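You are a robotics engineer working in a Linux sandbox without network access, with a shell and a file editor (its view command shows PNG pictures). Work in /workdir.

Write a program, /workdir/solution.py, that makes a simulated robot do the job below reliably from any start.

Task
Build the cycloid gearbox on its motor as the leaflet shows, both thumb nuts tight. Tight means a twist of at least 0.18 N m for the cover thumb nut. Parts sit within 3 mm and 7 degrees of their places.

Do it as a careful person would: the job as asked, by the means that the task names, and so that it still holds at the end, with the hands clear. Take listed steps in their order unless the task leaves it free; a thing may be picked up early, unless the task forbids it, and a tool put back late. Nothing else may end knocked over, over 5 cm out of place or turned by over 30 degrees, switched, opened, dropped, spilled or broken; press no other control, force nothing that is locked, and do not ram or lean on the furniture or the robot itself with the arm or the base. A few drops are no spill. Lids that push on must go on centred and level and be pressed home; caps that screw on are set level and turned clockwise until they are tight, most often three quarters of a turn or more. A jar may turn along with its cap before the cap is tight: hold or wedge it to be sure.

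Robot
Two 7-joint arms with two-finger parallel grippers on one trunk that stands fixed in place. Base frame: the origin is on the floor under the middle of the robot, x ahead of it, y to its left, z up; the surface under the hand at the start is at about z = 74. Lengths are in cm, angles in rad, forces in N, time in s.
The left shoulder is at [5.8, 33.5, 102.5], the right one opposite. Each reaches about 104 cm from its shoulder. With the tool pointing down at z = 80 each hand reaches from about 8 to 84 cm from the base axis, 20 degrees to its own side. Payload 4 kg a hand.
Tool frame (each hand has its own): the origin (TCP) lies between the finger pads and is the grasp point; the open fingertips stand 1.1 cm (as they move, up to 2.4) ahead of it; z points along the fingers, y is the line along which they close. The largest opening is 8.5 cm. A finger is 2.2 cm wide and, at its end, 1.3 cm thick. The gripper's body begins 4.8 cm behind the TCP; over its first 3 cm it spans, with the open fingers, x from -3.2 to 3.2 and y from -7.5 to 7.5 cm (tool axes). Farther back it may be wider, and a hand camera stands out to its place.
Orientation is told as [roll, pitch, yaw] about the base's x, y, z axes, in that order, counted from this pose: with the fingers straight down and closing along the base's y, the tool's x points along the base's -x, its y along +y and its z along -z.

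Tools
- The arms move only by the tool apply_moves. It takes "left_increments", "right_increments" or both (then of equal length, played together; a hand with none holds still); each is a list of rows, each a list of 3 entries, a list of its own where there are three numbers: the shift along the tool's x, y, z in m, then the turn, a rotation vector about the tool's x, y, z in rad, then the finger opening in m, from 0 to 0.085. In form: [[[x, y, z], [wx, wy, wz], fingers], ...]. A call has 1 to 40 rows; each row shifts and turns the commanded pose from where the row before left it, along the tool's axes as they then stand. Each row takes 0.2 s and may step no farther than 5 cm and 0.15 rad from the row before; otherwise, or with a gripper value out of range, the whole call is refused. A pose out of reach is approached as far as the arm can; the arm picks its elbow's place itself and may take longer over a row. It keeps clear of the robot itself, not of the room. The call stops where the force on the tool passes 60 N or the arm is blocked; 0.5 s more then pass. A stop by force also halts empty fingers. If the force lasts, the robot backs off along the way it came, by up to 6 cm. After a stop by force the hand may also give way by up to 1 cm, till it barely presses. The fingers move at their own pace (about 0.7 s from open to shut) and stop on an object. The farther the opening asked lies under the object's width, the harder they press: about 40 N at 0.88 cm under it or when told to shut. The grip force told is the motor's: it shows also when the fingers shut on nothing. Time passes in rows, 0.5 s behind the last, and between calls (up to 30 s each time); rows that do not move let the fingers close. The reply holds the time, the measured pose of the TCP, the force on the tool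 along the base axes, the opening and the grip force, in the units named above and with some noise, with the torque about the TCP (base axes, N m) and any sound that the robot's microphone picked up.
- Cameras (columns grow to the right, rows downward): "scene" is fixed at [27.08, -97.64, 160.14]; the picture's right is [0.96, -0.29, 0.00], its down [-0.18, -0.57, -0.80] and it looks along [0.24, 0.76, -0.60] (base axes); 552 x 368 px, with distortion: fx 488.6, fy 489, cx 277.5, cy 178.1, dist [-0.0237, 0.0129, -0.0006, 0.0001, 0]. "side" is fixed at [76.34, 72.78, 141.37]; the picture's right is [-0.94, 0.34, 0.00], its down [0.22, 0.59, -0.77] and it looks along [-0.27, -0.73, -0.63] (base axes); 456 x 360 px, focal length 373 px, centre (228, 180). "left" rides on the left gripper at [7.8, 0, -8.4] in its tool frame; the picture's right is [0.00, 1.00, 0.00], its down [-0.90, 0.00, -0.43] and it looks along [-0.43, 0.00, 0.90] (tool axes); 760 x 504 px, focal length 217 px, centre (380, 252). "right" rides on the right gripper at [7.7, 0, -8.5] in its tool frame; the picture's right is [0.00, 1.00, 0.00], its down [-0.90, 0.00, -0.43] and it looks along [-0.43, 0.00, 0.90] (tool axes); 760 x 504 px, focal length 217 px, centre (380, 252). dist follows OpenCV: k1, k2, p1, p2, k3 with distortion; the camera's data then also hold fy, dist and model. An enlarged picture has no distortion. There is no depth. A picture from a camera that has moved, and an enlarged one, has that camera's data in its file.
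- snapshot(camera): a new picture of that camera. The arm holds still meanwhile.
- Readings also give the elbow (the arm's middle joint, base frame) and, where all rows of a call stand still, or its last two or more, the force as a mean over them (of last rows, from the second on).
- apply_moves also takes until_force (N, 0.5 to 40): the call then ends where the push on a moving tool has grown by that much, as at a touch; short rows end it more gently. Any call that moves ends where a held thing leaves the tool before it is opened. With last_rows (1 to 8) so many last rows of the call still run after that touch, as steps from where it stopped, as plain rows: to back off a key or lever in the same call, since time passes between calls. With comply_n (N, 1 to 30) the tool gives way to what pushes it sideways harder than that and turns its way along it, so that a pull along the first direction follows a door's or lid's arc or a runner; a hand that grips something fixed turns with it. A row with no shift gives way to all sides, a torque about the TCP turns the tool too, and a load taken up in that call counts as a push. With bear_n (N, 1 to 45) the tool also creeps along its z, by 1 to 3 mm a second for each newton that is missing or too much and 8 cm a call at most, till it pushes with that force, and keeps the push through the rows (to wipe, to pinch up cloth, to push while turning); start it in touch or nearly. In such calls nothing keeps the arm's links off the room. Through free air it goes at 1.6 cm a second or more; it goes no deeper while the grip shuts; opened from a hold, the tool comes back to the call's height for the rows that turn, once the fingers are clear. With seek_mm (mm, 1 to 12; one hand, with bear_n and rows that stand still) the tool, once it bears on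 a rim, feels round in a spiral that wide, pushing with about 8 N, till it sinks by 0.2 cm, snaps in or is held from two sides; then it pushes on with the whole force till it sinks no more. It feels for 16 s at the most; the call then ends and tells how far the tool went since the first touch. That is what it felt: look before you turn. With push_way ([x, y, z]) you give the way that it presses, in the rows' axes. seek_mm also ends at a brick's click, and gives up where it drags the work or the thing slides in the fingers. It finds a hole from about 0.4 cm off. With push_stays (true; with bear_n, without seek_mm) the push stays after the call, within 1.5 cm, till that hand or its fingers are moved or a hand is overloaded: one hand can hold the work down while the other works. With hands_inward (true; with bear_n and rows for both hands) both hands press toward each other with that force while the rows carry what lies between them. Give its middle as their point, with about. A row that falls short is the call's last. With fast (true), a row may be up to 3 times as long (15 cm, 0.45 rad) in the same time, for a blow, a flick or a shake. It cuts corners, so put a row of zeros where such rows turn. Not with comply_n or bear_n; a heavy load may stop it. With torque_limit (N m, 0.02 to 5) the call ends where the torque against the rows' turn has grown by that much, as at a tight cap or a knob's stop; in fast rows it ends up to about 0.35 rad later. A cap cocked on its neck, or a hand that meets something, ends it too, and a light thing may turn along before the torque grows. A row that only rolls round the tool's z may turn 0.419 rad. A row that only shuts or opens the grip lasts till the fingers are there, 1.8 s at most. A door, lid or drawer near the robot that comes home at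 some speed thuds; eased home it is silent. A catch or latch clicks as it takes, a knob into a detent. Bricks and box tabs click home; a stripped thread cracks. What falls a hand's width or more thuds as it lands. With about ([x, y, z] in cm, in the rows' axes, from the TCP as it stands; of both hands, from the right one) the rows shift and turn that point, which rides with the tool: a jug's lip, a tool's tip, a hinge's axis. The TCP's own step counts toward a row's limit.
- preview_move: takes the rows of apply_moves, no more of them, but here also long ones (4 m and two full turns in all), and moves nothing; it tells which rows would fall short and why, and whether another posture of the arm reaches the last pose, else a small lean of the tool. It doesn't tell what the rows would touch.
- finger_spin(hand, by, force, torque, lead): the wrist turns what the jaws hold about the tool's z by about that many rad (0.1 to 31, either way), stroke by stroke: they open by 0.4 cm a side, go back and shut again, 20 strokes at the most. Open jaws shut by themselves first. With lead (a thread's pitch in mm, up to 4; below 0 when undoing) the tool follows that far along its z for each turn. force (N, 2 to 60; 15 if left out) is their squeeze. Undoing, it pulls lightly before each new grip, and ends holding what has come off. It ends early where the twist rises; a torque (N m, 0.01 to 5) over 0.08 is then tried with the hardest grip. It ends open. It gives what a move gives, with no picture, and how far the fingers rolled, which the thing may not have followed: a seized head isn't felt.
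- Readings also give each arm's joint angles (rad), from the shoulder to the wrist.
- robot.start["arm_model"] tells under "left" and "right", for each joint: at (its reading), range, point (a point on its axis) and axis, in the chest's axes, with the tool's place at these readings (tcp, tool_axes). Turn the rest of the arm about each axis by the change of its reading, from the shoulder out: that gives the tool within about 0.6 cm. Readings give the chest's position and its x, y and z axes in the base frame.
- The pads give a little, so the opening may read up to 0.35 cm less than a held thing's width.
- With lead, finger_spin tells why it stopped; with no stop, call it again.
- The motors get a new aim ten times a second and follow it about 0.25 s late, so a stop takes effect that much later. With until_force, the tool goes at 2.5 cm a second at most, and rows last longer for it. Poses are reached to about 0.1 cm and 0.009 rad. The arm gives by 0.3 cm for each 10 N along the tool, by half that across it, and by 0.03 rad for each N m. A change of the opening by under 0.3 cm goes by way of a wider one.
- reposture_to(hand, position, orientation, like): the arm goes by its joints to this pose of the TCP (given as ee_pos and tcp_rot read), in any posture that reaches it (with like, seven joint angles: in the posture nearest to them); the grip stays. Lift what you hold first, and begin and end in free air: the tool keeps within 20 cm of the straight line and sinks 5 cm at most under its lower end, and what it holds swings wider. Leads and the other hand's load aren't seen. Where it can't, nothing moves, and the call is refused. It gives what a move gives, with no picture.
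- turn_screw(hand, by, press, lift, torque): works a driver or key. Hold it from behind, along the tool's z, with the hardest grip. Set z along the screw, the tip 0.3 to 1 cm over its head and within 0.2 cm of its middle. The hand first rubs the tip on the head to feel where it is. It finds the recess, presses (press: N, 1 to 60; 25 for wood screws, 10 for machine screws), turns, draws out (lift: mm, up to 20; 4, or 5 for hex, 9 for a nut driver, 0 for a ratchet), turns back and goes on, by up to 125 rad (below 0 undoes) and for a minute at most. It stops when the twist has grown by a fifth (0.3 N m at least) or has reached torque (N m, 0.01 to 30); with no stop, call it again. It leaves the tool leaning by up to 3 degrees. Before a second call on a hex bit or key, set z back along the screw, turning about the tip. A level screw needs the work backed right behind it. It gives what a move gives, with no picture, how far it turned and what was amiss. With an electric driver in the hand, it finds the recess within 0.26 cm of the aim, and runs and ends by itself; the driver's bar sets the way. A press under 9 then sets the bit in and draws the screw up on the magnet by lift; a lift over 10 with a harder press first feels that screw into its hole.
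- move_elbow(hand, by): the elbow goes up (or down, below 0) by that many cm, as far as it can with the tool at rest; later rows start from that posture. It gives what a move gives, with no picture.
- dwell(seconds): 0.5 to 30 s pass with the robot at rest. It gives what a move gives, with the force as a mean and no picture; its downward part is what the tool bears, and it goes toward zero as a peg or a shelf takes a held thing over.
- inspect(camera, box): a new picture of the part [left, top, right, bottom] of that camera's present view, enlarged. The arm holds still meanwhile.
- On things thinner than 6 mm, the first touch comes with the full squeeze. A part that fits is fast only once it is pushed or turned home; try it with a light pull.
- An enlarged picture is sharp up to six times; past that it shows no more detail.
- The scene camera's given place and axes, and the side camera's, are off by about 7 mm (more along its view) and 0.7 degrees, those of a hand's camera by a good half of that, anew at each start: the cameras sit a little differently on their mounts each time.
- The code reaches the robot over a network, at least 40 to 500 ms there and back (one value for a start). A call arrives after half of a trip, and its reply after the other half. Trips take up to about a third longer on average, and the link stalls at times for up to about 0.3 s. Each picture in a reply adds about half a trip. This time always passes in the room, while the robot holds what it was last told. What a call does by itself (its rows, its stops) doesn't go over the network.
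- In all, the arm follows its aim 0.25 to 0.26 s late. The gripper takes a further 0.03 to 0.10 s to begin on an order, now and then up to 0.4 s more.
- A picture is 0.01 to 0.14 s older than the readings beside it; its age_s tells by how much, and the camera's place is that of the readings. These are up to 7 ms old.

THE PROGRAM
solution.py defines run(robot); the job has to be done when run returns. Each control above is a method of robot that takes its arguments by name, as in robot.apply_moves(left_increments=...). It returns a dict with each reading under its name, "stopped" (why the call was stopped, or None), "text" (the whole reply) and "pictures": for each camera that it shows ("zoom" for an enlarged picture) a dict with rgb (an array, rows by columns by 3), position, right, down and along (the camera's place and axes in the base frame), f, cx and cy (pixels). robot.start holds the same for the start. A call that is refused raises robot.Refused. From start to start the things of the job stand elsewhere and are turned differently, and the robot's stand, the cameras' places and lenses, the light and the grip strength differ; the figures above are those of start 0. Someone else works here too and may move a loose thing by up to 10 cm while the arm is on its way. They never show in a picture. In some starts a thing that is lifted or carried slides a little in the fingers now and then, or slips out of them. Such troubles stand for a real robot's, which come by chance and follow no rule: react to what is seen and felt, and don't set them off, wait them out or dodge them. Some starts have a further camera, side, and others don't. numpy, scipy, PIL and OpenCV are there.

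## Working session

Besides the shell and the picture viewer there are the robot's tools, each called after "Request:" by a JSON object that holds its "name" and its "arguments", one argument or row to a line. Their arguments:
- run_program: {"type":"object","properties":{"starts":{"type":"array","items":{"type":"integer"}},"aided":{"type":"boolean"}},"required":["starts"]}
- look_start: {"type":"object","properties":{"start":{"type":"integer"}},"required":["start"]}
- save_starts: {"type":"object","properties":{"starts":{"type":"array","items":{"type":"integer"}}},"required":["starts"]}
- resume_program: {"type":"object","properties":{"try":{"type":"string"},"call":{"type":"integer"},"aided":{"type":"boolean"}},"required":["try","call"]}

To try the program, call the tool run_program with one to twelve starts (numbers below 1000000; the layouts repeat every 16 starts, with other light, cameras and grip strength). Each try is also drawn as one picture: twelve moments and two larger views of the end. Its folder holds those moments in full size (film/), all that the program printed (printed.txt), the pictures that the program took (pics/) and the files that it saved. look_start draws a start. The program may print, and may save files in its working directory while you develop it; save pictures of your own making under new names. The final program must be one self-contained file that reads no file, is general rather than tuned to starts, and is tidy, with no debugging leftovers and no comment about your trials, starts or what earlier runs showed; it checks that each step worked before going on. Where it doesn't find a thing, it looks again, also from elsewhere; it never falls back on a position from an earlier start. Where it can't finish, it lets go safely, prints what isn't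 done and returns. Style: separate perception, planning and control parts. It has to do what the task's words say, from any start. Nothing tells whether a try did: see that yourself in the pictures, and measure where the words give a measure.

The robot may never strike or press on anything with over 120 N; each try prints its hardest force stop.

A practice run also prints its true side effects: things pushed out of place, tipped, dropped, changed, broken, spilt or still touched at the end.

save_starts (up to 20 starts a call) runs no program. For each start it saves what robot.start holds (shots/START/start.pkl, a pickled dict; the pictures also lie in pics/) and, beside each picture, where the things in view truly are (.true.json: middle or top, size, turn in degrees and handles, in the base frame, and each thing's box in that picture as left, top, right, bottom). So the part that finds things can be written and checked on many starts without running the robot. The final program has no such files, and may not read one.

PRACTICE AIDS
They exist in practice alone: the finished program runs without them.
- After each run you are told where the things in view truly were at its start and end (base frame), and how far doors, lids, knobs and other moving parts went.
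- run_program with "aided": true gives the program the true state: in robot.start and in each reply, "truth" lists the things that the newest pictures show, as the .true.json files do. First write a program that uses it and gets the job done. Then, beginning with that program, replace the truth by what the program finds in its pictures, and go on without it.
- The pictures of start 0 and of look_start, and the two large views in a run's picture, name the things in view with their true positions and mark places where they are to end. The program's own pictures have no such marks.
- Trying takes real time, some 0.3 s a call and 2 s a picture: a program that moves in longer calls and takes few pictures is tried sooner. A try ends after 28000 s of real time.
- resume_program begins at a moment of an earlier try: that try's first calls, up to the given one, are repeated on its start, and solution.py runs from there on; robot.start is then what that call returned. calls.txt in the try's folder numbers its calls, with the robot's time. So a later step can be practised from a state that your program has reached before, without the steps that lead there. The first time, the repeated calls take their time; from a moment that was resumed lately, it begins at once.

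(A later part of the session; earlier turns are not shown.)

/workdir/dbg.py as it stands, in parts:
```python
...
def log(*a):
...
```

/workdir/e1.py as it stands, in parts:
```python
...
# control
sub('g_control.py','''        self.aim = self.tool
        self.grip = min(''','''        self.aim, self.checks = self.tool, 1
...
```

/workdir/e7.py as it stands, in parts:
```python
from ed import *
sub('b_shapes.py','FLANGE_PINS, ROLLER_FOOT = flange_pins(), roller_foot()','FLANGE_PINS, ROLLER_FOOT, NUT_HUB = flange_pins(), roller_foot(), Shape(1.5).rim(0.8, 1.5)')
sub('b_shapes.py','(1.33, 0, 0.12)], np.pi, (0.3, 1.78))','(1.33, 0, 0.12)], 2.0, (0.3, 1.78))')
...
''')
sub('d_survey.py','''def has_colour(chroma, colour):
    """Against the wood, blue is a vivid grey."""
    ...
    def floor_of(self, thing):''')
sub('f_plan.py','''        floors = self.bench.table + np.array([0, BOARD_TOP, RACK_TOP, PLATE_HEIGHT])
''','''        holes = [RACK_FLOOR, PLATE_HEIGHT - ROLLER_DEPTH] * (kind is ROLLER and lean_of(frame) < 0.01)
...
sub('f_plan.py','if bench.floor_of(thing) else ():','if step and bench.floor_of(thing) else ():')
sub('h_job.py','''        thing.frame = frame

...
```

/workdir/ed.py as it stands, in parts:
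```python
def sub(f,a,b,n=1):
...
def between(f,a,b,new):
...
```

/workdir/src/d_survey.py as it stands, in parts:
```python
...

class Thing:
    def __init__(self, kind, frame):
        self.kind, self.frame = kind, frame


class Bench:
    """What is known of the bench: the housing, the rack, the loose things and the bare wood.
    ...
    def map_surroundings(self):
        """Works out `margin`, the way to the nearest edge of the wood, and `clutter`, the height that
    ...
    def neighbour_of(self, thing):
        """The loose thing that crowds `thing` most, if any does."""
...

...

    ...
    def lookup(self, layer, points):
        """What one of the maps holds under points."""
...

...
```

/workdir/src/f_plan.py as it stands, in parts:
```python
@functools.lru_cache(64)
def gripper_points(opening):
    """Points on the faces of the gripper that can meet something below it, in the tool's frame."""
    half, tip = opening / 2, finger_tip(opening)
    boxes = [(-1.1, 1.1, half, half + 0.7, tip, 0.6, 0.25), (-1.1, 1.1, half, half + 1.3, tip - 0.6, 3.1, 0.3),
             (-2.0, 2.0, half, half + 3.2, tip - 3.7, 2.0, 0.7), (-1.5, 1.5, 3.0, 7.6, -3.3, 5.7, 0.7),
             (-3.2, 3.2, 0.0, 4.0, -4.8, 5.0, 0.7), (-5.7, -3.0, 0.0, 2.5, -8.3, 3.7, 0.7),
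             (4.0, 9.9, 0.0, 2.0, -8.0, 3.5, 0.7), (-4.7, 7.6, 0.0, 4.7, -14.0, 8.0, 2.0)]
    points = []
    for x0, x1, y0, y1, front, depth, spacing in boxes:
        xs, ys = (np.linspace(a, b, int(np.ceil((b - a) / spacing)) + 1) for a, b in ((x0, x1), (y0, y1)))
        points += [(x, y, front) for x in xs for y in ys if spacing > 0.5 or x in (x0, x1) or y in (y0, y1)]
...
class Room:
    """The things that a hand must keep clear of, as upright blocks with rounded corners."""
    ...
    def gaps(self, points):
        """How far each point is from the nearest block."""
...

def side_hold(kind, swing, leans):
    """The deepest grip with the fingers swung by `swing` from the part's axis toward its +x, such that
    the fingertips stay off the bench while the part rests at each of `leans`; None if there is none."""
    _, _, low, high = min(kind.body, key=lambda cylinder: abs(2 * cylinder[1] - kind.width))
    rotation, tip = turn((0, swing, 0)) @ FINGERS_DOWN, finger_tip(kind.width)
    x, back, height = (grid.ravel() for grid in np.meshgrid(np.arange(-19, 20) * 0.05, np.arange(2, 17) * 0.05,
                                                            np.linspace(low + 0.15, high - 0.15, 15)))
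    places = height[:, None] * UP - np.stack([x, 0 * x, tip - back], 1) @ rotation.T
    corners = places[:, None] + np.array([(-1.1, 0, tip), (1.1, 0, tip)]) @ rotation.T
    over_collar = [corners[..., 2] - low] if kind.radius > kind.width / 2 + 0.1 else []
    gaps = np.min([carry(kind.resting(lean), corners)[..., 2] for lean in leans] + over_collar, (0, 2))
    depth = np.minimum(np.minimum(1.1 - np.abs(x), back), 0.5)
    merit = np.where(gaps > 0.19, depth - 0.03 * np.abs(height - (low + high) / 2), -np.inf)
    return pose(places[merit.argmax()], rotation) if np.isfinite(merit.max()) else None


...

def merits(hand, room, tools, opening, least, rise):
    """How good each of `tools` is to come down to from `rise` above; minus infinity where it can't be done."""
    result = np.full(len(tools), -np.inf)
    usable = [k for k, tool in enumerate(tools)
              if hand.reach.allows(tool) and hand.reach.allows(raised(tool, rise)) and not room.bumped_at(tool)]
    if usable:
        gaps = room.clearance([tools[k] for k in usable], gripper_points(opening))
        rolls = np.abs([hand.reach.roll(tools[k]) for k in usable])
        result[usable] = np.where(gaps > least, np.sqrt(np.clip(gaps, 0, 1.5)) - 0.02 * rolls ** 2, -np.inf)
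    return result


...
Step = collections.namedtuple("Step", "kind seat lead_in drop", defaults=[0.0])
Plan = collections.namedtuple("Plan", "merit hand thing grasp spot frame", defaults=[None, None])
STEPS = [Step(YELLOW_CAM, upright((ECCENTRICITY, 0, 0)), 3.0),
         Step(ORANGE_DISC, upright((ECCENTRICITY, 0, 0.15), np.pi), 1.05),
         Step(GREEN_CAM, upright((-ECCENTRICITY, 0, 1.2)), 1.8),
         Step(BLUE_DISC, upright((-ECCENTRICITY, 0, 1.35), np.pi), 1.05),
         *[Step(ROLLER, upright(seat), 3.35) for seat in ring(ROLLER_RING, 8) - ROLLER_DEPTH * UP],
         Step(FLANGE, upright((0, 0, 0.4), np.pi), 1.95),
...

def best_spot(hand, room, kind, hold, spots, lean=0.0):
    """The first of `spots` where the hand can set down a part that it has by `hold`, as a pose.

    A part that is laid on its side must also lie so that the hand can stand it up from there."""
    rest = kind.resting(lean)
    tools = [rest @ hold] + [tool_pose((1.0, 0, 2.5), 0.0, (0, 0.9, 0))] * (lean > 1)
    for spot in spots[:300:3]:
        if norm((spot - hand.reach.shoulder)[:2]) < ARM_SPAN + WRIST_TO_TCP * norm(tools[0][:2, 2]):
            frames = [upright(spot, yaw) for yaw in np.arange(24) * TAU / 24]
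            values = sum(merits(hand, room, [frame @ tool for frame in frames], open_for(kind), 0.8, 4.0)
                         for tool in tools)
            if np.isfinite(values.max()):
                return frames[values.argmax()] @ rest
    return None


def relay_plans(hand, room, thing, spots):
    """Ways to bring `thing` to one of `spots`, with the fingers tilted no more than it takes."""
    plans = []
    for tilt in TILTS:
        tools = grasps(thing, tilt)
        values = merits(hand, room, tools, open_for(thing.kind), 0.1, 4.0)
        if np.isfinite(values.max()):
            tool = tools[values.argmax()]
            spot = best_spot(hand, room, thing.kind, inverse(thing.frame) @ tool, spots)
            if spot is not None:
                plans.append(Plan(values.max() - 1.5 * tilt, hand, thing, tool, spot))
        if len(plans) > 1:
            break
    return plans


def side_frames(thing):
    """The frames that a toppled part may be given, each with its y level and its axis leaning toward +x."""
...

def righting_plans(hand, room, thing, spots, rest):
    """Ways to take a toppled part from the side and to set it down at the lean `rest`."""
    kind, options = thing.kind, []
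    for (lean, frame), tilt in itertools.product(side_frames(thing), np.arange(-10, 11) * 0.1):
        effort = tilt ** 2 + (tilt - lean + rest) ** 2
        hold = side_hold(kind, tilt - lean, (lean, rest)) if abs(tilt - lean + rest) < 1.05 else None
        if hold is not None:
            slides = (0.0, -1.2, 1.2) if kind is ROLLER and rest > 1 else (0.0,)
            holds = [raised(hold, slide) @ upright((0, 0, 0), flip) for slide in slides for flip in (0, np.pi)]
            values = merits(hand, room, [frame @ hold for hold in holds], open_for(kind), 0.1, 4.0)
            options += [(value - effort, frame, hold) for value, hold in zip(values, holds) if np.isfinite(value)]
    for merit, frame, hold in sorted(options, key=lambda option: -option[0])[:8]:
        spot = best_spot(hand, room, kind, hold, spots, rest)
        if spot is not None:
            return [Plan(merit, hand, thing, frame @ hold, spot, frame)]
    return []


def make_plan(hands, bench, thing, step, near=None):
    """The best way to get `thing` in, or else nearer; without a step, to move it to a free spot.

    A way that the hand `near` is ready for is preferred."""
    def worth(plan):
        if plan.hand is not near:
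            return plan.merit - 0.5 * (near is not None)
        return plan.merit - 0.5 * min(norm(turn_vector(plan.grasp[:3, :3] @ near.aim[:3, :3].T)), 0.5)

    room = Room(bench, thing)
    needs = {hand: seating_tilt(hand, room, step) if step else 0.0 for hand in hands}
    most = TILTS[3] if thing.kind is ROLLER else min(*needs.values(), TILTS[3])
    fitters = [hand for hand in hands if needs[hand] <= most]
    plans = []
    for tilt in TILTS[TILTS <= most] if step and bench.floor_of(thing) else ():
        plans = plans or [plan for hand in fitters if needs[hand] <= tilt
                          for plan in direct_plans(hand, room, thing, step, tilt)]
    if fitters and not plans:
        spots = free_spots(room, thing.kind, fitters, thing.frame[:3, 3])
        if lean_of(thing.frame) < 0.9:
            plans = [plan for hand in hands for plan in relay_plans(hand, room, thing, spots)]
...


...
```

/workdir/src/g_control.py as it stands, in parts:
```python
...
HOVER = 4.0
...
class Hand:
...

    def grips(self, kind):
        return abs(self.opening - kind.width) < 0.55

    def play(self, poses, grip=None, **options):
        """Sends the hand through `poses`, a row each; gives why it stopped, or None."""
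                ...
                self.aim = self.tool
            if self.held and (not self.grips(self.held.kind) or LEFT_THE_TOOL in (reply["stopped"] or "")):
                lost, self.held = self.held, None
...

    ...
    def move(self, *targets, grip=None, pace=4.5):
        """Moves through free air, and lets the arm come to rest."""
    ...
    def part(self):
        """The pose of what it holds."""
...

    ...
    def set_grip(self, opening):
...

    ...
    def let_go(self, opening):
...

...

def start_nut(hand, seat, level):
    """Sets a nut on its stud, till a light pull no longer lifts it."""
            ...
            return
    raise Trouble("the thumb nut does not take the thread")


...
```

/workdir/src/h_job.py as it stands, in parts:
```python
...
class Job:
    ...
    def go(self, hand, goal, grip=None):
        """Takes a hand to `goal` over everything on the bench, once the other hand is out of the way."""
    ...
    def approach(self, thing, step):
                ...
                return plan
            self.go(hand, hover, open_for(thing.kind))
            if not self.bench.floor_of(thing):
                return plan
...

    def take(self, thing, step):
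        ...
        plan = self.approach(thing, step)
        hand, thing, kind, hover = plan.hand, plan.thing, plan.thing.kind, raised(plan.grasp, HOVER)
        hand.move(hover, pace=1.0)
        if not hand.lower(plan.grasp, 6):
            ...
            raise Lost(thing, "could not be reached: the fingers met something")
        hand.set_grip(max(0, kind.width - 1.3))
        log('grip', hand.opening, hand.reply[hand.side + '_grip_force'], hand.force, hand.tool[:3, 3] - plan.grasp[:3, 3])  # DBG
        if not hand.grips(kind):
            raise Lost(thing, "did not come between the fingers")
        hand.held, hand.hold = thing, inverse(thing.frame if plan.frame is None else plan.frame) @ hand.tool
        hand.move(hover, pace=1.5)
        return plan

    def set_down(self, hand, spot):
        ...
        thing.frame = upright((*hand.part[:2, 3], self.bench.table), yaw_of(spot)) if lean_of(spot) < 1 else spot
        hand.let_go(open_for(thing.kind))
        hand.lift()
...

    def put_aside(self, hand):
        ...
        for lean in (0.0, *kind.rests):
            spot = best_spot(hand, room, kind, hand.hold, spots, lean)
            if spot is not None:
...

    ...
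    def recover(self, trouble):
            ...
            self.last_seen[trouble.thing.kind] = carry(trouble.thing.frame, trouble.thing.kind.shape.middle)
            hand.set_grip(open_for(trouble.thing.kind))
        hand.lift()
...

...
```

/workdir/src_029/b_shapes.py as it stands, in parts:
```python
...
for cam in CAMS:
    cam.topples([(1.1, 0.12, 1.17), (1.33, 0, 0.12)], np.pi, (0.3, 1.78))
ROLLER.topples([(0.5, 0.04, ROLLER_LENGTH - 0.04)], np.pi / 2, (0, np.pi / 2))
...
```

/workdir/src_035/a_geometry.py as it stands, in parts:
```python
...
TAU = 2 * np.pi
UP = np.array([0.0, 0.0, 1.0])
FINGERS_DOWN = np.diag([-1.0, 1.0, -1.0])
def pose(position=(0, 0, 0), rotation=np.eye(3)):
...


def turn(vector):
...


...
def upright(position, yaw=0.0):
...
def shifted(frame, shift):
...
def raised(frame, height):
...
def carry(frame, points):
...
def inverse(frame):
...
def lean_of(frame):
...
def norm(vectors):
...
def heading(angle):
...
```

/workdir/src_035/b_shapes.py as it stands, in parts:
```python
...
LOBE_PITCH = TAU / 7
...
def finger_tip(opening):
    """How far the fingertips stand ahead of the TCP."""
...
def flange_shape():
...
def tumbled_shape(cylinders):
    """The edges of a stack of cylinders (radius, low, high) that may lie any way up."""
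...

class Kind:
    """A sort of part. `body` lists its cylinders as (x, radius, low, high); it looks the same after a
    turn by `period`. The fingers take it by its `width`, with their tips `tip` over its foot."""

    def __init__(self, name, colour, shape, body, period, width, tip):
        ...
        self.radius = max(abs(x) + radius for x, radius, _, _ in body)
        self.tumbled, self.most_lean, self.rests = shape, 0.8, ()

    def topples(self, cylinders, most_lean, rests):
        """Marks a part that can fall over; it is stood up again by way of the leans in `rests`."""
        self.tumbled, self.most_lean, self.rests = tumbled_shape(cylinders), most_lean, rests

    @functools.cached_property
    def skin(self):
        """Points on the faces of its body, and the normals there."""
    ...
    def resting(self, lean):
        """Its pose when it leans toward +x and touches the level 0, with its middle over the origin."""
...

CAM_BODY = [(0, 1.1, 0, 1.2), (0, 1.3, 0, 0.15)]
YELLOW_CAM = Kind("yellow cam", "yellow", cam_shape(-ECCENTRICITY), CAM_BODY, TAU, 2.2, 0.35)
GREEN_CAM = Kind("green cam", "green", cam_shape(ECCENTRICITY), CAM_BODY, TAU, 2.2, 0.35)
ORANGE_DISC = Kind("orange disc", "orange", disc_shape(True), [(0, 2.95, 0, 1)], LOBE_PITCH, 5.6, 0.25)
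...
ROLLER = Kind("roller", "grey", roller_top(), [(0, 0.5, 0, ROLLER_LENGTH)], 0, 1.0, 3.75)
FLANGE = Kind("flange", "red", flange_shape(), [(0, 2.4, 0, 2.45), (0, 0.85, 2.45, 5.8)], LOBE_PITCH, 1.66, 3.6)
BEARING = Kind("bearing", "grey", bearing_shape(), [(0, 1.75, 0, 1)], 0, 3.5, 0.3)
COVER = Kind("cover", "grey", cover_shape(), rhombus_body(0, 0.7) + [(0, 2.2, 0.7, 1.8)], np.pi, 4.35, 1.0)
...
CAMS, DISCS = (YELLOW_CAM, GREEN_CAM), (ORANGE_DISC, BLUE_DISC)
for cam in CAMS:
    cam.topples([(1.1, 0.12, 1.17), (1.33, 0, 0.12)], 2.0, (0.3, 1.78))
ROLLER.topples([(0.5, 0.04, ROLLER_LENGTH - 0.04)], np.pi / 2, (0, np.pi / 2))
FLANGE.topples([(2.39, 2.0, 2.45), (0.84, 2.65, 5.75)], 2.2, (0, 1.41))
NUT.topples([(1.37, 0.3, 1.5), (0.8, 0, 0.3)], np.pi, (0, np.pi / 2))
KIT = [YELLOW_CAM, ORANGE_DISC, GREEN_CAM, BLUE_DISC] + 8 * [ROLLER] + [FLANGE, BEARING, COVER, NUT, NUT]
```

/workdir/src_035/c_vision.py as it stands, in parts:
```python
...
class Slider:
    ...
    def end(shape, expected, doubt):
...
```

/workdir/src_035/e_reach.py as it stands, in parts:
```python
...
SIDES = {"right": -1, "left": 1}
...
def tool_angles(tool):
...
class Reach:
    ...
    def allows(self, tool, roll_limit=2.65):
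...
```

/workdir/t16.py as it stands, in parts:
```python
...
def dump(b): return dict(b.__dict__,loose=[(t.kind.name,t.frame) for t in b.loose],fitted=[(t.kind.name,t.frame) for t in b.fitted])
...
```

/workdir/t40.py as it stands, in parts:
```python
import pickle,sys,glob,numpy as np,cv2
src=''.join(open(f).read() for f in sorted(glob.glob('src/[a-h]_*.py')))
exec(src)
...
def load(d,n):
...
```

View /workdir/m.png

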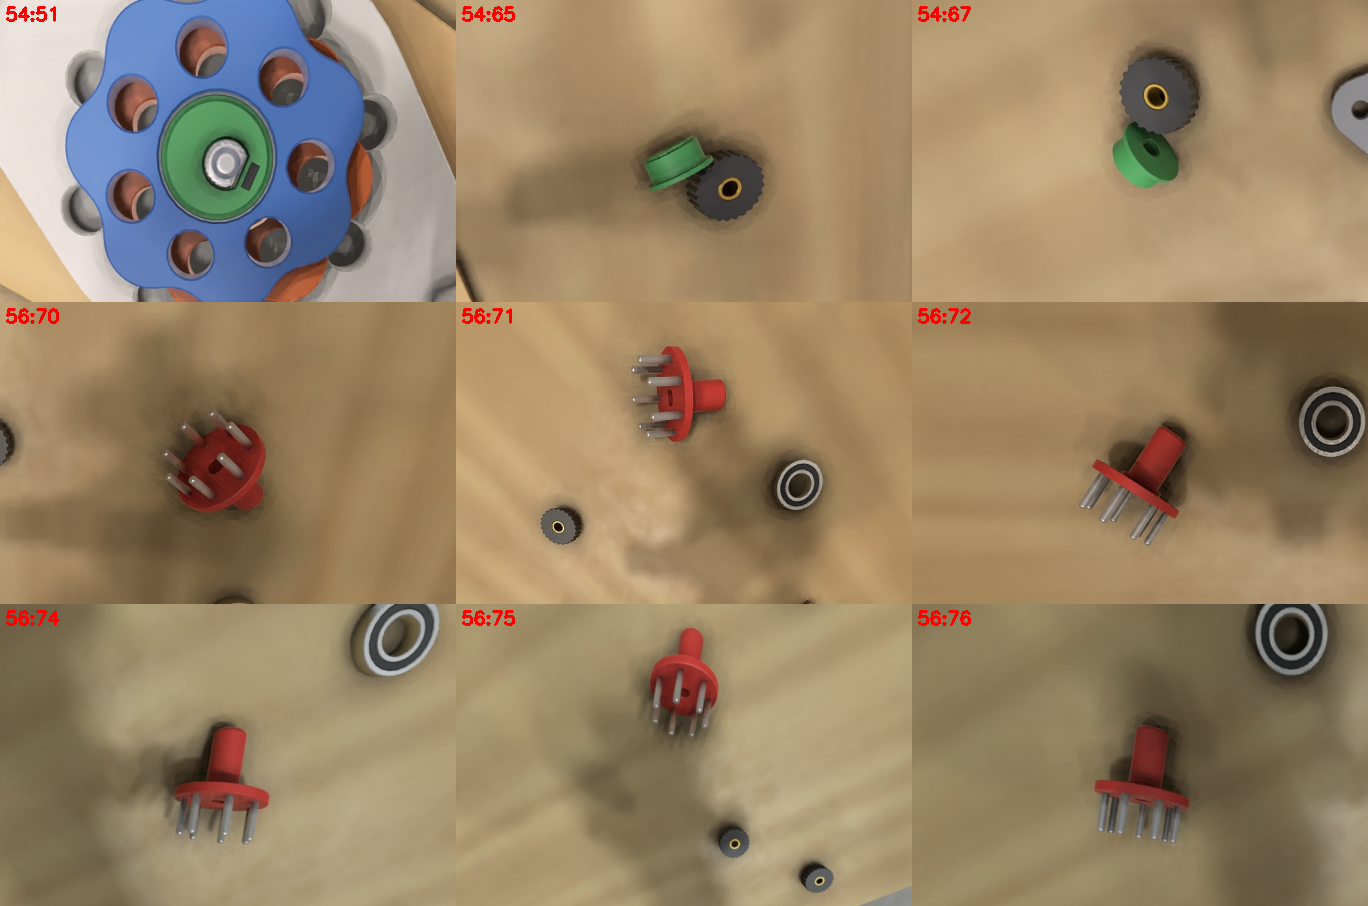

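```bash
cd /workdir && python3 - <<'EOF'
import re,glob
T={40:(-91,-90),41:(-92,-89),42:(-90,-90),43:(-91,-87),44:(-92,-94),45:(-90,-88),46:(-90,-90),47:(-91,-90),48:(-90,-91),49:(-90,-90),50:(-90,-90),51:(-90,-90),52:(-92,-89),53:(-90,-90),54:(-94,-90),55:(-92,-88),56:(-92,-90),57:(-90,-93),58:(-90,-93),59:(-89,-90)}
for s,t in T.items():
    f=glob.glob(f'runs/03[56]_start{s}/log.txt')[0];L=open(f).read().splitlines()
    out=[]
    for c in('yellow','green'):
        out.append([float(l.split()[-1]) for l in L if 'fitted' in l and c in l and 'GAVE' not in l])
    # taps per disc
    taps=[];n=0
    for l in L:
        if '  tap' in l:n+=1
        if '] fitted' in l or 'TROUBLE' in l:
            if 'disc' in l and n: taps.append(n)
            n=0
    print(s,'Y',out[0],t[0]+90,' G',out[1],t[1]+90,'taps',taps)
EOF
grep -n "^def \|^class " t17.py t16.py | head -30; sed -n 1,40p t17.py
```

```text
40 Y [-2.2, -1.8] -1  G [-2.1, -0.6] 0 taps [4, 2]
41 Y [-1.9, -1.8] -2  G [-0.4, 0.9] 1 taps [3, 7]
42 Y [-1.4, 0.1] 0  G [-2.0, -0.3] 0 taps [5, 12]
43 Y [0.3, -1.9] -1  G [-0.3, 0.9] 3 taps [1, 2]
44 Y [-1.9, -2.1] -2  G [-3.0, -2.7] -4 taps [1, 1]
45 Y [-2.3, -1.7] 0  G [-0.5, 2.0] 2 taps [1, 1]
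46 Y [1.6, 0.7] 0  G [0.0, 0.2] 0 taps [2, 7]
47 Y [-2.5, -1.5] -1  G [-0.1, 0.2] 0 taps [1, 1]
48 Y [-0.9, -0.7] 0  G [0.1, 8.6, -1.1, -1.0] -1 taps [6, 15, 1]
49 Y [1.3, 0.2] 0  G [-0.3, -0.3] 0 taps [2, 4]
50 Y [1.4, 1.0] 0  G [0.0, -0.0] 0 taps [3, 20, 2]
51 Y [-2.3, -1.0] 0  G [-1.0, -0.4] 0 taps [6, 2]
52 Y [-2.0, -2.0] -2  G [-1.4, 0.6] 1 taps [1, 4]
53 Y [-2.1, -1.7] 0  G [0.5, 0.1] 0 taps [5, 3]
54 Y [-1.6, -3.6] -4  G [-0.8, 4.9, -2.1, -5.1] 0 taps [5, 8, 4]
55 Y [-2.0, -2.4] -2  G [-0.1, 2.2] 2 taps [4, 9]
56 Y [-2.2, -2.4] -2  G [-0.4, -0.4] 0 taps [4, 1]
57 Y [-1.0, -1.1] 0  G [-0.7, 4.4, -3.4, -2.8] -3 taps [5, 4, 5]
58 Y [0.6, -0.9] 0  G [-1.8, -0.6] -3 taps [5, 1]
59 Y [0.4, 0.5] 1  G [-0.2, -0.3] 0 taps [1, 3]
t16.py:4:class FH(Hand):
t16.py:8:def dump(b): return dict(b.__dict__,loose=[(t.kind.name,t.frame) for t in b.loose],fitted=[(t.kind.name,t.frame) for t in b.fitted])
t16.py:9:def undump(d):
from t16 import *
B=load('benches.pkl')
for s in map(int,sys.argv[1:]):
    b=undump(B[s]);b.map_surroundings();st=load(f'shots/{s}/start.pkl');H=[FH(st,x) for x in SIDES];line=f'{s}:';t0=time.time()
    for step in ordered_steps(H,b):
        th=[t for t in b.loose if t.kind is step.kind][0]
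        for k in range(3):
            p=make_plan(H,b,th,step)
            if p is None: line+=f' {step.kind.name[:3]}:NONE';break
            if p.spot is None:
                hold=inverse(th.frame)@p.grasp;m,seat=best_seat(p.hand,Room(b,th),step,hold)
                g=Room(b,th).clearance([seat@hold],gripper_points(release_for(step.kind)))[0]
                g0=Room(b,th).clearance([p.grasp],gripper_points(open_for(step.kind)))[0]
                line+=f" {step.kind.name[0]}:{p.hand.side[0]}"+(f"T{norm(hold[:2,2]):.1f}" if norm(hold[:2,2])>.01 else "")+(f"({g0:.1f},{g:.2f})" if g0<1 or g<.1 else "")
                break
            line+=f' [{p.hand.side[0]} t{norm(tool_angles(p.grasp)[1]):.1f} {p.spot[0,3]:.0f},{p.spot[1,3]:.0f}]';th.frame=p.spot
        b.loose.remove(th);b.fitted.append(Thing(step.kind,step.seat))
    print(line,round(time.time()-t0),flush=True)
```

```bash
cd /workdir && cp -r src src_036 && cat src/a_geometry.py | sed -n 1,94p | grep -n "^def \|^[A-Z_]* =\|^import\|^from" ; python3 - <<'EOF'
from ed import *
# shapes
sub('b_shapes.py','''class Kind:
''','''Grip = collections.namedtuple("Grip", "width lengthwise low high")


class Kind:
''')
sub('b_shapes.py','''        self.tumbled, self.most_lean, self.rests = shape, 0.8, ()

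    def topples(self, cylinders, most_lean, rests):
        """Marks a part that can fall over; it is stood up again by way of the leans in `rests`."""
        self.tumbled, self.most_lean, self.rests = tumbled_shape(cylinders), most_lean, rests
''','''        self.tumbled, self.most_lean, self.rests, self.grips = shape, 0.8, (), []

    def topples(self, cylinders, most_lean, rests, end_to_end=True):
        """Marks a part that can fall over; it is stood up again by way of the leans in `rests`.

        It is then held across one of its `cylinders`, the first if possible, or else from end to end."""
        self.tumbled, self.most_lean, self.rests = tumbled_shape(cylinders), most_lean, rests
        self.grips = [Grip(2 * radius, False, low, high) for radius, low, high in cylinders]
        self.grips += [Grip(self.height, True, self.height / 2, self.height / 2)] * end_to_end
''')
sub('b_shapes.py','''FLANGE = Kind("flange", "red", flange_shape(), [(0, 2.4, 0, 2.45), (0, 0.85, 2.45, 5.8)], LOBE_PITCH, 1.66, 3.6)
''','''FLANGE = Kind("flange", "red", flange_shape(), FLANGE_BODY, LOBE_PITCH, 1.66, 3.6)
''')
sub('b_shapes.py','''CAM_BODY = [(0, 1.1, 0, 1.2), (0, 1.3, 0, 0.15)]
''','''CAM_BODY = [(0, 1.1, 0, 1.2), (0, 1.3, 0, 0.15)]
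FLANGE_BODY = [(0, 2.05, 0, 2.0), (0, 2.4, 2.0, 2.45), (0, 0.85, 2.45, 5.8)]
''')
sub('b_shapes.py','''2.0, (0.3, 1.78))''','''np.pi, (0.3, 1.78))''')
sub('b_shapes.py','''FLANGE.topples([(2.39, 2.0, 2.45), (0.84, 2.65, 5.75)], 2.2, (0, 1.41))
''','''FLANGE.topples([(0.84, 2.65, 5.75), (2.39, 2.0, 2.45)], 2.2, (0, 1.41, 1.99), end_to_end=False)
''')
# thing
sub('d_survey.py','''class Thing:
    def __init__(self, kind, frame):
        self.kind, self.frame = kind, frame
''','''class Thing:
    """A part where it lies; `width` is what the fingers span as they take it."""

    def __init__(self, kind, frame):
        self.kind, self.frame, self.width = kind, frame, kind.width
''')
# planning
sub('f_plan.py','''@functools.lru_cache(64)
def gripper_points(opening):
    """Points on the faces of the gripper that can meet something below it, in the tool's frame."""
    half, tip = opening / 2, finger_tip(opening)
    boxes = [(-1.1, 1.1, half, half + 0.7, tip, 0.6, 0.25), (-1.1, 1.1, half, half + 1.3, tip - 0.6, 3.1, 0.3),
             (-2.0, 2.0, half, half + 3.2, tip - 3.7, 2.0, 0.7), (-1.5, 1.5, 3.0, 7.6, -3.3, 5.7, 0.7),
             (-3.2, 3.2, 0.0, 4.0, -4.8, 5.0, 0.7), (-5.7, -3.0, 0.0, 2.5, -8.3, 3.7, 0.7),
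             (4.0, 9.9, 0.0, 2.0, -8.0, 3.5, 0.7), (-4.7, 7.6, 0.0, 4.7, -14.0, 8.0, 2.0)]
    points = []
    for x0, x1, y0, y1, front, depth, spacing in boxes:
''','''def gripper_boxes(opening):
    """The gripper's half toward the tool's +y, from the fingertip back: x0, x1, y0, y1, front, depth, detail."""
    half, tip = opening / 2, finger_tip(opening)
    return [(-1.1, 1.1, half, half + 0.7, tip, 0.6, 0.25), (-1.1, 1.1, half, half + 1.3, tip - 0.6, 3.1, 0.3),
            (-2.0, 2.0, half, half + 3.2, tip - 3.7, 2.0, 0.7), (-1.5, 1.5, 3.0, 7.6, -3.3, 5.7, 0.7),
            (-3.2, 3.2, 0.0, 4.0, -4.8, 5.0, 0.7), (-5.7, -3.0, 0.0, 2.5, -8.3, 3.7, 0.7),
            (4.0, 9.9, 0.0, 2.0, -8.0, 3.5, 0.7), (-4.7, 7.6, 0.0, 4.7, -14.0, 8.0, 2.0)]


def finger_gap(points, opening):
    """How far each row of points of the tool's frame stays from the fingers."""
    x, y, z = np.abs(points[..., 0]), np.abs(points[..., 1]), points[..., 2]
    return np.min([np.maximum(np.maximum(x - x1, y0 - y), z - front).min(-1)
                   for _, x1, y0, _, front, _, _ in gripper_boxes(opening)[:3:2]], 0)


@functools.lru_cache(64)
def gripper_points(opening):
    """Points on the faces of the gripper that can meet something below it, in the tool's frame."""
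    points = []
    for x0, x1, y0, y1, front, depth, spacing in gripper_boxes(opening):
''')
between('f_plan.py','def side_hold(','def merits(','''def side_rotation(grip, swing, roll):
    """The fingers swung by `swing` from a part's axis toward its +x, and then rolled about that axis."""
    return turn(roll * UP) @ turn((0, swing, 0)) @ FINGERS_DOWN @ turn(grip.lengthwise * np.pi / 2 * UP)


@functools.lru_cache(1024)
def side_holds(kind, grip, swing, roll, leans):
    """For some places along a toppled part, how deep it can lie between the pads and the tool's pose for that.

    While the part rests at any of `leans`, the fingers must come down clear of it and stay off the bench."""
    rotation, ups = side_rotation(grip, swing, roll), [kind.resting(lean)[2, :3] for lean in leans]
    x, back = (grid.ravel() for grid in np.meshgrid(np.arange(-9, 10) * 0.1, np.arange(3, 17) * 0.05))
    depth = np.minimum(np.minimum(1.1 - np.abs(x), back), 0.5) - 0.01 * np.abs(x) + 0.01 * back
    tips = np.array([(edge, side * (opening / 2 + 0.7), finger_tip(opening)) for edge in (-1.1, 1.1)
                     for side in (-1, 1) for opening in (grip.width, open_for(grip))])
    sweep = np.vstack([kind.skin[0] - rise * up for up in ups for rise in np.arange(0, 4.5, 0.4)])
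    middle, stretch = (grip.low + grip.high) / 2, max(0.0, (grip.high - grip.low) / 2 - 0.15)
    holds = []
    for height in np.unique(middle + np.linspace(-stretch, stretch, 7)):
        places = height * UP - np.stack([x, 0 * x, finger_tip(grip.width) - back], 1) @ rotation.T
        corners = places[:, None] + tips @ rotation.T
        floor = np.min([carry(kind.resting(lean), corners)[..., 2] for lean in leans], (0, 2))
        usable = np.flatnonzero(floor > 0.19)
        usable = usable[finger_gap((kind.skin[0] - places[usable, None]) @ rotation, grip.width + 0.3) > 0.1]
        for k in sorted(usable, key=lambda k: -depth[k]):
            if finger_gap((sweep - places[k]) @ rotation, open_for(grip)) > 0.35:
                holds.append((depth[k] - 0.03 * abs(height - middle), pose(places[k], rotation)))
                break
    return holds


def open_for(part):
    return part.width + 1.2


def release_for(part):
    return part.width + 0.5


''')
sub('f_plan.py','''Plan = collections.namedtuple("Plan", "merit hand thing grasp spot frame", defaults=[None, None])''','''Plan = collections.namedtuple("Plan", "merit hand thing grasp spot frame grip", defaults=[None, None, None])''')
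sub('f_plan.py','''def best_spot(hand, room, kind, hold, spots, lean=0.0):''','''def best_spot(hand, room, kind, hold, opening, spots, lean=0.0):''')
sub('f_plan.py','''            values = sum(merits(hand, room, [frame @ tool for frame in frames], open_for(kind), 0.8, 4.0)
                         for tool in tools)
''','''            values = sum(merits(hand, room, [frame @ tool for frame in frames], opening, 0.8, 4.0) for tool in tools)
''')
sub('f_plan.py','''inverse(thing.frame) @ tool, spots)''','''inverse(thing.frame) @ tool, open_for(thing.kind), spots)''')
between('f_plan.py','def righting_plans(','def make_plan(','''def side_ways(hand, thing, rest):
    """The ways in which a hand may turn to a toppled part and set it down at the lean `rest`, with their effort."""
    kind = thing.kind
    for (lean, frame), grip in itertools.product(side_frames(thing), kind.grips):
        swings = [-np.pi / 2] if grip.lengthwise else np.arange(-10, 11) * 0.1 - lean
        for swing, roll in itertools.product(swings, np.arange(-5, 6) * 0.15 if lean < 3.0 else [0.0]):
            hold = pose((0, 0, 0), side_rotation(grip, swing, roll))
            hold = shifted(hold, (grip.low + grip.high) / 2 * UP - carry(hold, (0, 0, finger_tip(grip.width) - 0.5)))
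            tilts = np.array([norm(tool_angles(kind.resting(angle) @ hold)[1]) for angle in (lean, rest)])
            if tilts.max() < 1.05 and hand.reach.allows(frame @ hold, np.pi):
                effort = tilts @ tilts + abs(roll) * (not grip.lengthwise) + 0.7 * (grip != kind.grips[0])
                yield effort, frame, grip, (round(swing, 3), roll, (round(lean, 3), rest))


def righting_plans(hand, room, thing, spots, rest):
    """Ways to take a toppled part from the side and to set it down at the lean `rest`."""
    kind, options = thing.kind, []
    for effort, frame, grip, way in sorted(side_ways(hand, thing, rest), key=lambda way: way[0])[:200]:
        holds = [(depth, hold @ upright((0, 0, 0), flip))
                 for depth, hold in side_holds(kind, grip, *way) for flip in (0, np.pi)]
        values = merits(hand, room, [frame @ hold for _, hold in holds], open_for(grip), 0.1, 4.0)
        values += [2 * depth - effort for depth, _ in holds]
        if np.isfinite(values).any():
            options.append((values.max(), frame, grip, holds[values.argmax()][1]))
        if len(options) == 12:
            break
    for merit, frame, grip, hold in sorted(options, key=lambda option: -option[0]):
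        spot = best_spot(hand, room, kind, hold, open_for(grip), spots, rest)
        if spot is not None:
            return [Plan(merit, hand, thing, frame @ hold, spot, frame, grip)]
    return []


''')
# control
sub('g_control.py','''    def grips(self, kind):
        return abs(self.opening - kind.width) < 0.55
''','''    def grips(self, thing):
        return abs(self.opening - thing.width) < 0.55
''')
sub('g_control.py','not self.grips(self.held.kind)','not self.grips(self.held)')
sub('g_control.py','''def start_nut(''','''def work_loose(hand):
    """Turns a disc to and fro while drawing it off its cam, so that the cam is not drawn along."""
    start = hand.aim @ inverse(hand.hold)
    hand.play([raised(start, 0.04 * row) @ upright((0, 0, 0), 0.14 * np.sin(row * np.pi / 2)) @ hand.hold
               for row in range(1, 33)])


def start_nut(''')
# job
sub('h_job.py','''            self.go(hand, hover, open_for(thing.kind))
''','''            thing.width = (plan.grip or thing.kind).width
            self.go(hand, hover, open_for(thing))
''')
sub('h_job.py','''        hand, thing, kind, hover = plan.hand, plan.thing, plan.thing.kind, raised(plan.grasp, HOVER)
''','''        hand, thing, hover = plan.hand, plan.thing, raised(plan.grasp, HOVER)
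''')
sub('h_job.py','hand.set_grip(max(0, kind.width - 1.3))','hand.set_grip(max(0, thing.width - 1.3))')
sub('h_job.py','if not hand.grips(kind):','if not hand.grips(thing):')
sub('h_job.py','''        hand.move(hover, pace=1.5)
        return plan
''','''        if thing.kind in DISCS and norm((thing.frame - self.bench.housing)[:2, 3]) < 0.6:
            work_loose(hand)
        hand.move(hover, pace=1.5)
        return plan
''')
sub('h_job.py','hand.let_go(open_for(thing.kind))','hand.let_go(open_for(thing))')
sub('h_job.py','best_spot(hand, room, kind, hand.hold, spots, lean)','best_spot(hand, room, kind, hand.hold, open_for(hand.held), spots, lean)')
sub('h_job.py','hand.set_grip(open_for(trouble.thing.kind))','hand.set_grip(open_for(trouble.thing))')
EOF
cat t16.py | head -20
```

```text
6:import collections
7:import functools
8:import itertools
10:import cv2
11:import numpy as np
12:from scipy.ndimage import map_coordinates
13:from scipy.optimize import least_squares
14:from scipy.spatial.transform import Rotation
20:TAU = 2 * np.pi
21:UP = np.array([0.0, 0.0, 1.0])
22:FINGERS_DOWN = np.diag([-1.0, 1.0, -1.0])
25:def pose(position=(0, 0, 0), rotation=np.eye(3)):
32:def turn(vector):
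36:def turn_vector(rotation):
40:def upright(position, yaw=0.0):
44:def shifted(frame, shift):
48:def raised(frame, height):
52:def carry(frame, points):
56:def inverse(frame):
60:def yaw_of(frame):
64:def lean_of(frame):
68:def wrap(angle, period=TAU):
72:def norm(vectors):
76:def unit(vectors):
81:def distance(one, other):
86:def heading(angle):
91:def ring(radius, count, phase=0.0):
from dev import *
from t11 import R
import time
class FH(Hand):
    def __init__(s,st,side):
        class Rb: start=st
        super().__init__(Rb,side);s.aim=tool_pose([36,42*SIDES[side],108],np.pi)
def dump(b): return dict(b.__dict__,loose=[(t.kind.name,t.frame) for t in b.loose],fitted=[(t.kind.name,t.frame) for t in b.fitted])
def undump(d):
    b=Bench();b.__dict__.update(d);b.bumps=[];K={k.name:k for k in KIT}
    b.loose=[Thing(K[n],f) for n,f in d['loose']];b.fitted=[Thing(K[n],f) for n,f in d['fitted']];return b
if __name__=='__main__':
    B={};ims=[]
    for r in R:
        s=int(r[9:]);t0=time.time();b=Bench();b.take_in([TopView(V(r,n),74) for n in range(1,7)]);B[s]=dump(b)
        print(s,b.missing(),round(time.time()-t0),flush=True)
        im=np.dstack([np.clip(b.margin*20,0,255),b.wood*100,np.clip(b.clutter*10,0,255)]).astype(np.uint8)[::-1,::-1]
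        ims.append(im)
    pickle.dump(B,open('benches.pkl','wb'));mos(ims[:12],'v/a.png',4,1.3)
```

```bash
cd /workdir && nproc && cat > t43.py <<'EOF'
import pickle,sys,glob,time,os
os.environ['OMP_NUM_THREADS']='1';os.environ['OPENBLAS_NUM_THREADS']='1'
import numpy as np
exec(''.join(open(f).read() for f in sorted(glob.glob(sys.argv[1]+'/[a-h]_*.py'))))
def log(*a): pass
np.set_printoptions(suppress=True,precision=2,linewidth=160)
K={k.name:k for k in KIT};B=pickle.load(open('benches.pkl','rb'))
def setup(s,kind):
    d=B[s];b=Bench();b.__dict__.update(d);b.bumps=[];b.refuted=[]
    b.loose=[Thing(K[n],f) for n,f in d['loose']];b.fitted=[];b.map_surroundings()
    st=pickle.load(open(f'shots/{s}/start.pkl','rb'))
    class Rb: start=st
    H=[Hand(Rb,x) for x in SIDES]
    for step in STEPS:
        th=[t for t in b.loose if t.kind is step.kind][0];b.loose.remove(th)
        if step.kind is kind: break
        b.fitted.append(Thing(step.kind,step.seat))
    return b,H,step
def trial(a):
    name,lean,seed=a;kind=K[name];rng=np.random.default_rng(seed);s=int(rng.choice(sorted(B)))
    b,H,step=setup(s,kind);room=Room(b)
    while True:
        p=b.housing[:3,3]*[1,1,0]+[0,0,b.table]+rng.uniform(6,28)*heading(rng.uniform(0,TAU))
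        f=upright(p,rng.uniform(0,TAU))@kind.resting(lean);sk=carry(f,kind.skin[0])
        if room.gaps(sk).min()>0 and b.lookup(b.margin,sk).min()>0.3: break
    th=Thing(kind,f);b.loose.append(th);t0=time.time();out=[]
    for k in range(7):
        pl=make_plan(H,b,th,step)
        if pl is None:
            nb=b.neighbour_of(th)
            q=make_plan(H,b,nb,None) if nb else None
            if q is None: out.append('NONE');break
            nb.frame=q.spot;out.append('nb');continue
        if pl.spot is None: break
        g=getattr(pl,'grip',None)
        out.append(f"{pl.hand.side[0]}{'' if g is None else kind.grips.index(g)}t{norm(tool_angles(pl.grasp)[1]):.1f}>{lean_of(pl.spot):.1f}")
        th.frame=pl.spot if lean_of(pl.spot)>1 else upright((*pl.spot[:2,3],b.table))
    else: out.append('LOOP NONE')
    return name,lean,seed,s,p[:2].round(0),round(float(room.gaps(sk).min()),1),round(float(b.lookup(b.margin,sk).min()),1),' '.join(out),round(time.time()-t0,1)
if __name__=='__main__':
    import multiprocessing as mp
    N=int(sys.argv[2]);cases=[('green cam',1.78),('flange',1.41),('flange',1.99),('roller',np.pi/2),('thumb nut',np.pi/2),('thumb nut',np.pi),('green cam',np.pi)]+[('bearing',np.pi/2)]*bool(BEARING.rests)
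    if len(sys.argv)>3: cases=[cases[int(i)] for i in sys.argv[3:]]
    with mp.Pool(os.cpu_count()) as P: R=P.map(trial,[(n,l,i) for n,l in cases for i in range(N)],1)
    pickle.dump(R,open('t43.pkl','wb'))
    for n,l in cases:
        r=[x for x in R if x[:2]==(n,l)];print(n,round(l,2),'fail',sum('NONE' in x[7] for x in r),'of',len(r),'steps',round(np.mean([len(x[7].split()) for x in r]),2),'tmax',max(x[8] for x in r))
EOF
time python3 t43.py src_036 40; time python3 t43.py src 40
```

```text
2
green cam 1.78 fail 7 of 40 steps 1.42 tmax 5.8
flange 1.41 fail 2 of 40 steps 1.4 tmax 4.2
flange 1.99 fail 4 of 40 steps 1.65 tmax 7.3
roller 1.57 fail 2 of 40 steps 1.23 tmax 10.3
thumb nut 1.57 fail 4 of 40 steps 1.45 tmax 7.1
thumb nut 3.14 fail 1 of 40 steps 2.0 tmax 53.4
green cam 3.14 fail 40 of 40 steps 1.62 tmax 14.0
Still running in the background as job /tmp/bash_jobs.1000/24cae429326a (pid 4163).
real	8m27.212s
user	16m36.594s
sys	0m1.568s
```

```bash
cat /tmp/bash_jobs.1000/24cae429326a/stdout | tail -8; cd /workdir; cat > t44.py <<'EOF'
import sys;sys.argv=['x','src']+sys.argv[1:]
exec(open('t43.py').read().split("if __name__")[0])
import cProfile,pstats
pr=cProfile.Profile();pr.enable()
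for i in range(2): print(trial(('flange',1.99,i)));print(trial(('green cam',1.78,i)))
pr.disable();pstats.Stats(pr).sort_stats('cumtime').print_stats(16)
EOF
timeout 500 python3 t44.py | cut -c1-150
```

```text
2
green cam 1.78 fail 7 of 40 steps 1.42 tmax 5.8
flange 1.41 fail 2 of 40 steps 1.4 tmax 4.2
flange 1.99 fail 4 of 40 steps 1.65 tmax 7.3
roller 1.57 fail 2 of 40 steps 1.23 tmax 10.3
thumb nut 1.57 fail 4 of 40 steps 1.45 tmax 7.1
thumb nut 3.14 fail 1 of 40 steps 2.0 tmax 53.4
green cam 3.14 fail 40 of 40 steps 1.62 tmax 14.0
('flange', 1.99, 0, 13, array([84., -8.]), 5.9, 6.7, 'r0t1.0>0.0', 10.2)
('green cam', 1.78, 0, 13, array([84., -8.]), 6.6, 9.0, 'r0t1.0>0.3', 15.2)
('flange', 1.99, 1, 7, array([85.,  5.]), 4.5, 8.4, 'l1t0.4>1.4 r0t0.7>0.0', 19.6)
('green cam', 1.78, 1, 7, array([85.,  5.]), 1.3, 10.6, 'l0t0.6>1.8 r0t1.0>0.3', 18.0)
         5367156 function calls (5317848 primitive calls) in 63.589 seconds

   Ordered by: cumulative time
   List reduced from 330 to 16 due to restriction <16>

   ncalls  tottime  percall  cumtime  percall filename:lineno(function)
        4    0.003    0.001   63.587   15.897 <string>:19(trial)
       10    0.001    0.000   62.911    6.291 <string>:1433(make_plan)
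       16    0.042    0.003   47.868    2.992 <string>:1414(righting_plans)
      950    0.141    0.000   38.920    0.041 <string>:1271(merits)
      620   14.529    0.023   30.931    0.050 <string>:1148(gaps)
      484    0.133    0.000   29.509    0.061 <string>:1161(clearance)
       12    0.026    0.002   22.037    1.836 <string>:1359(best_spot)
      241    0.004    0.000   21.664    0.090 {built-in method builtins.sum}
      488    0.033    0.000   21.660    0.044 <string>:1368(<genexpr>)
   186190   15.007    0.000   15.007    0.000 {method 'reduce' of 'numpy.ufunc' objects}
111445/62155    0.264    0.000   10.853    0.000 {built-in method builtins.sorted}
    27771    1.664    0.000   10.846    0.000 <string>:1031(tool_angles)
      751    0.536    0.001   10.653    0.014 <string>:1400(side_ways)
      286    5.245    0.018    9.758    0.034 <string>:1237(side_holds)
   118297    0.524    0.000    9.132    0.000 <string>:72(norm)
    26386    0.090    0.000    8.854    0.000 {method 'max' of 'numpy.ndarray' objects}
```

```bash
cat /tmp/bash_jobs.1000/24cae429326a/stdout | tail -7; cd /workdir; python3 -c "
import pickle
for r in pickle.load(open('t43.pkl','rb')):
    if 'NONE' in r[7]: print(r)"
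```

```text
green cam 1.78 fail 0 of 40 steps 1.38 tmax 17.7
flange 1.41 fail 0 of 40 steps 1.27 tmax 45.6
flange 1.99 fail 0 of 40 steps 1.55 tmax 26.8
roller 1.57 fail 1 of 40 steps 1.18 tmax 11.4
thumb nut 1.57 fail 0 of 40 steps 1.4 tmax 11.7
thumb nut 3.14 fail 1 of 40 steps 2.0 tmax 100.9
green cam 3.14 fail 1 of 40 steps 2.0 tmax 31.3
('roller', 1.5707963267948966, 3, 12, array([ 66., -27.]), 0.4, 17.2, 'NONE', 3.5)
('thumb nut', 3.141592653589793, 22, 12, array([ 71., -11.]), 0.1, 14.5, 'nb NONE', 8.8)
('green cam', 3.141592653589793, 22, 12, array([ 71., -11.]), 0.2, 14.6, 'nb NONE', 27.8)
```

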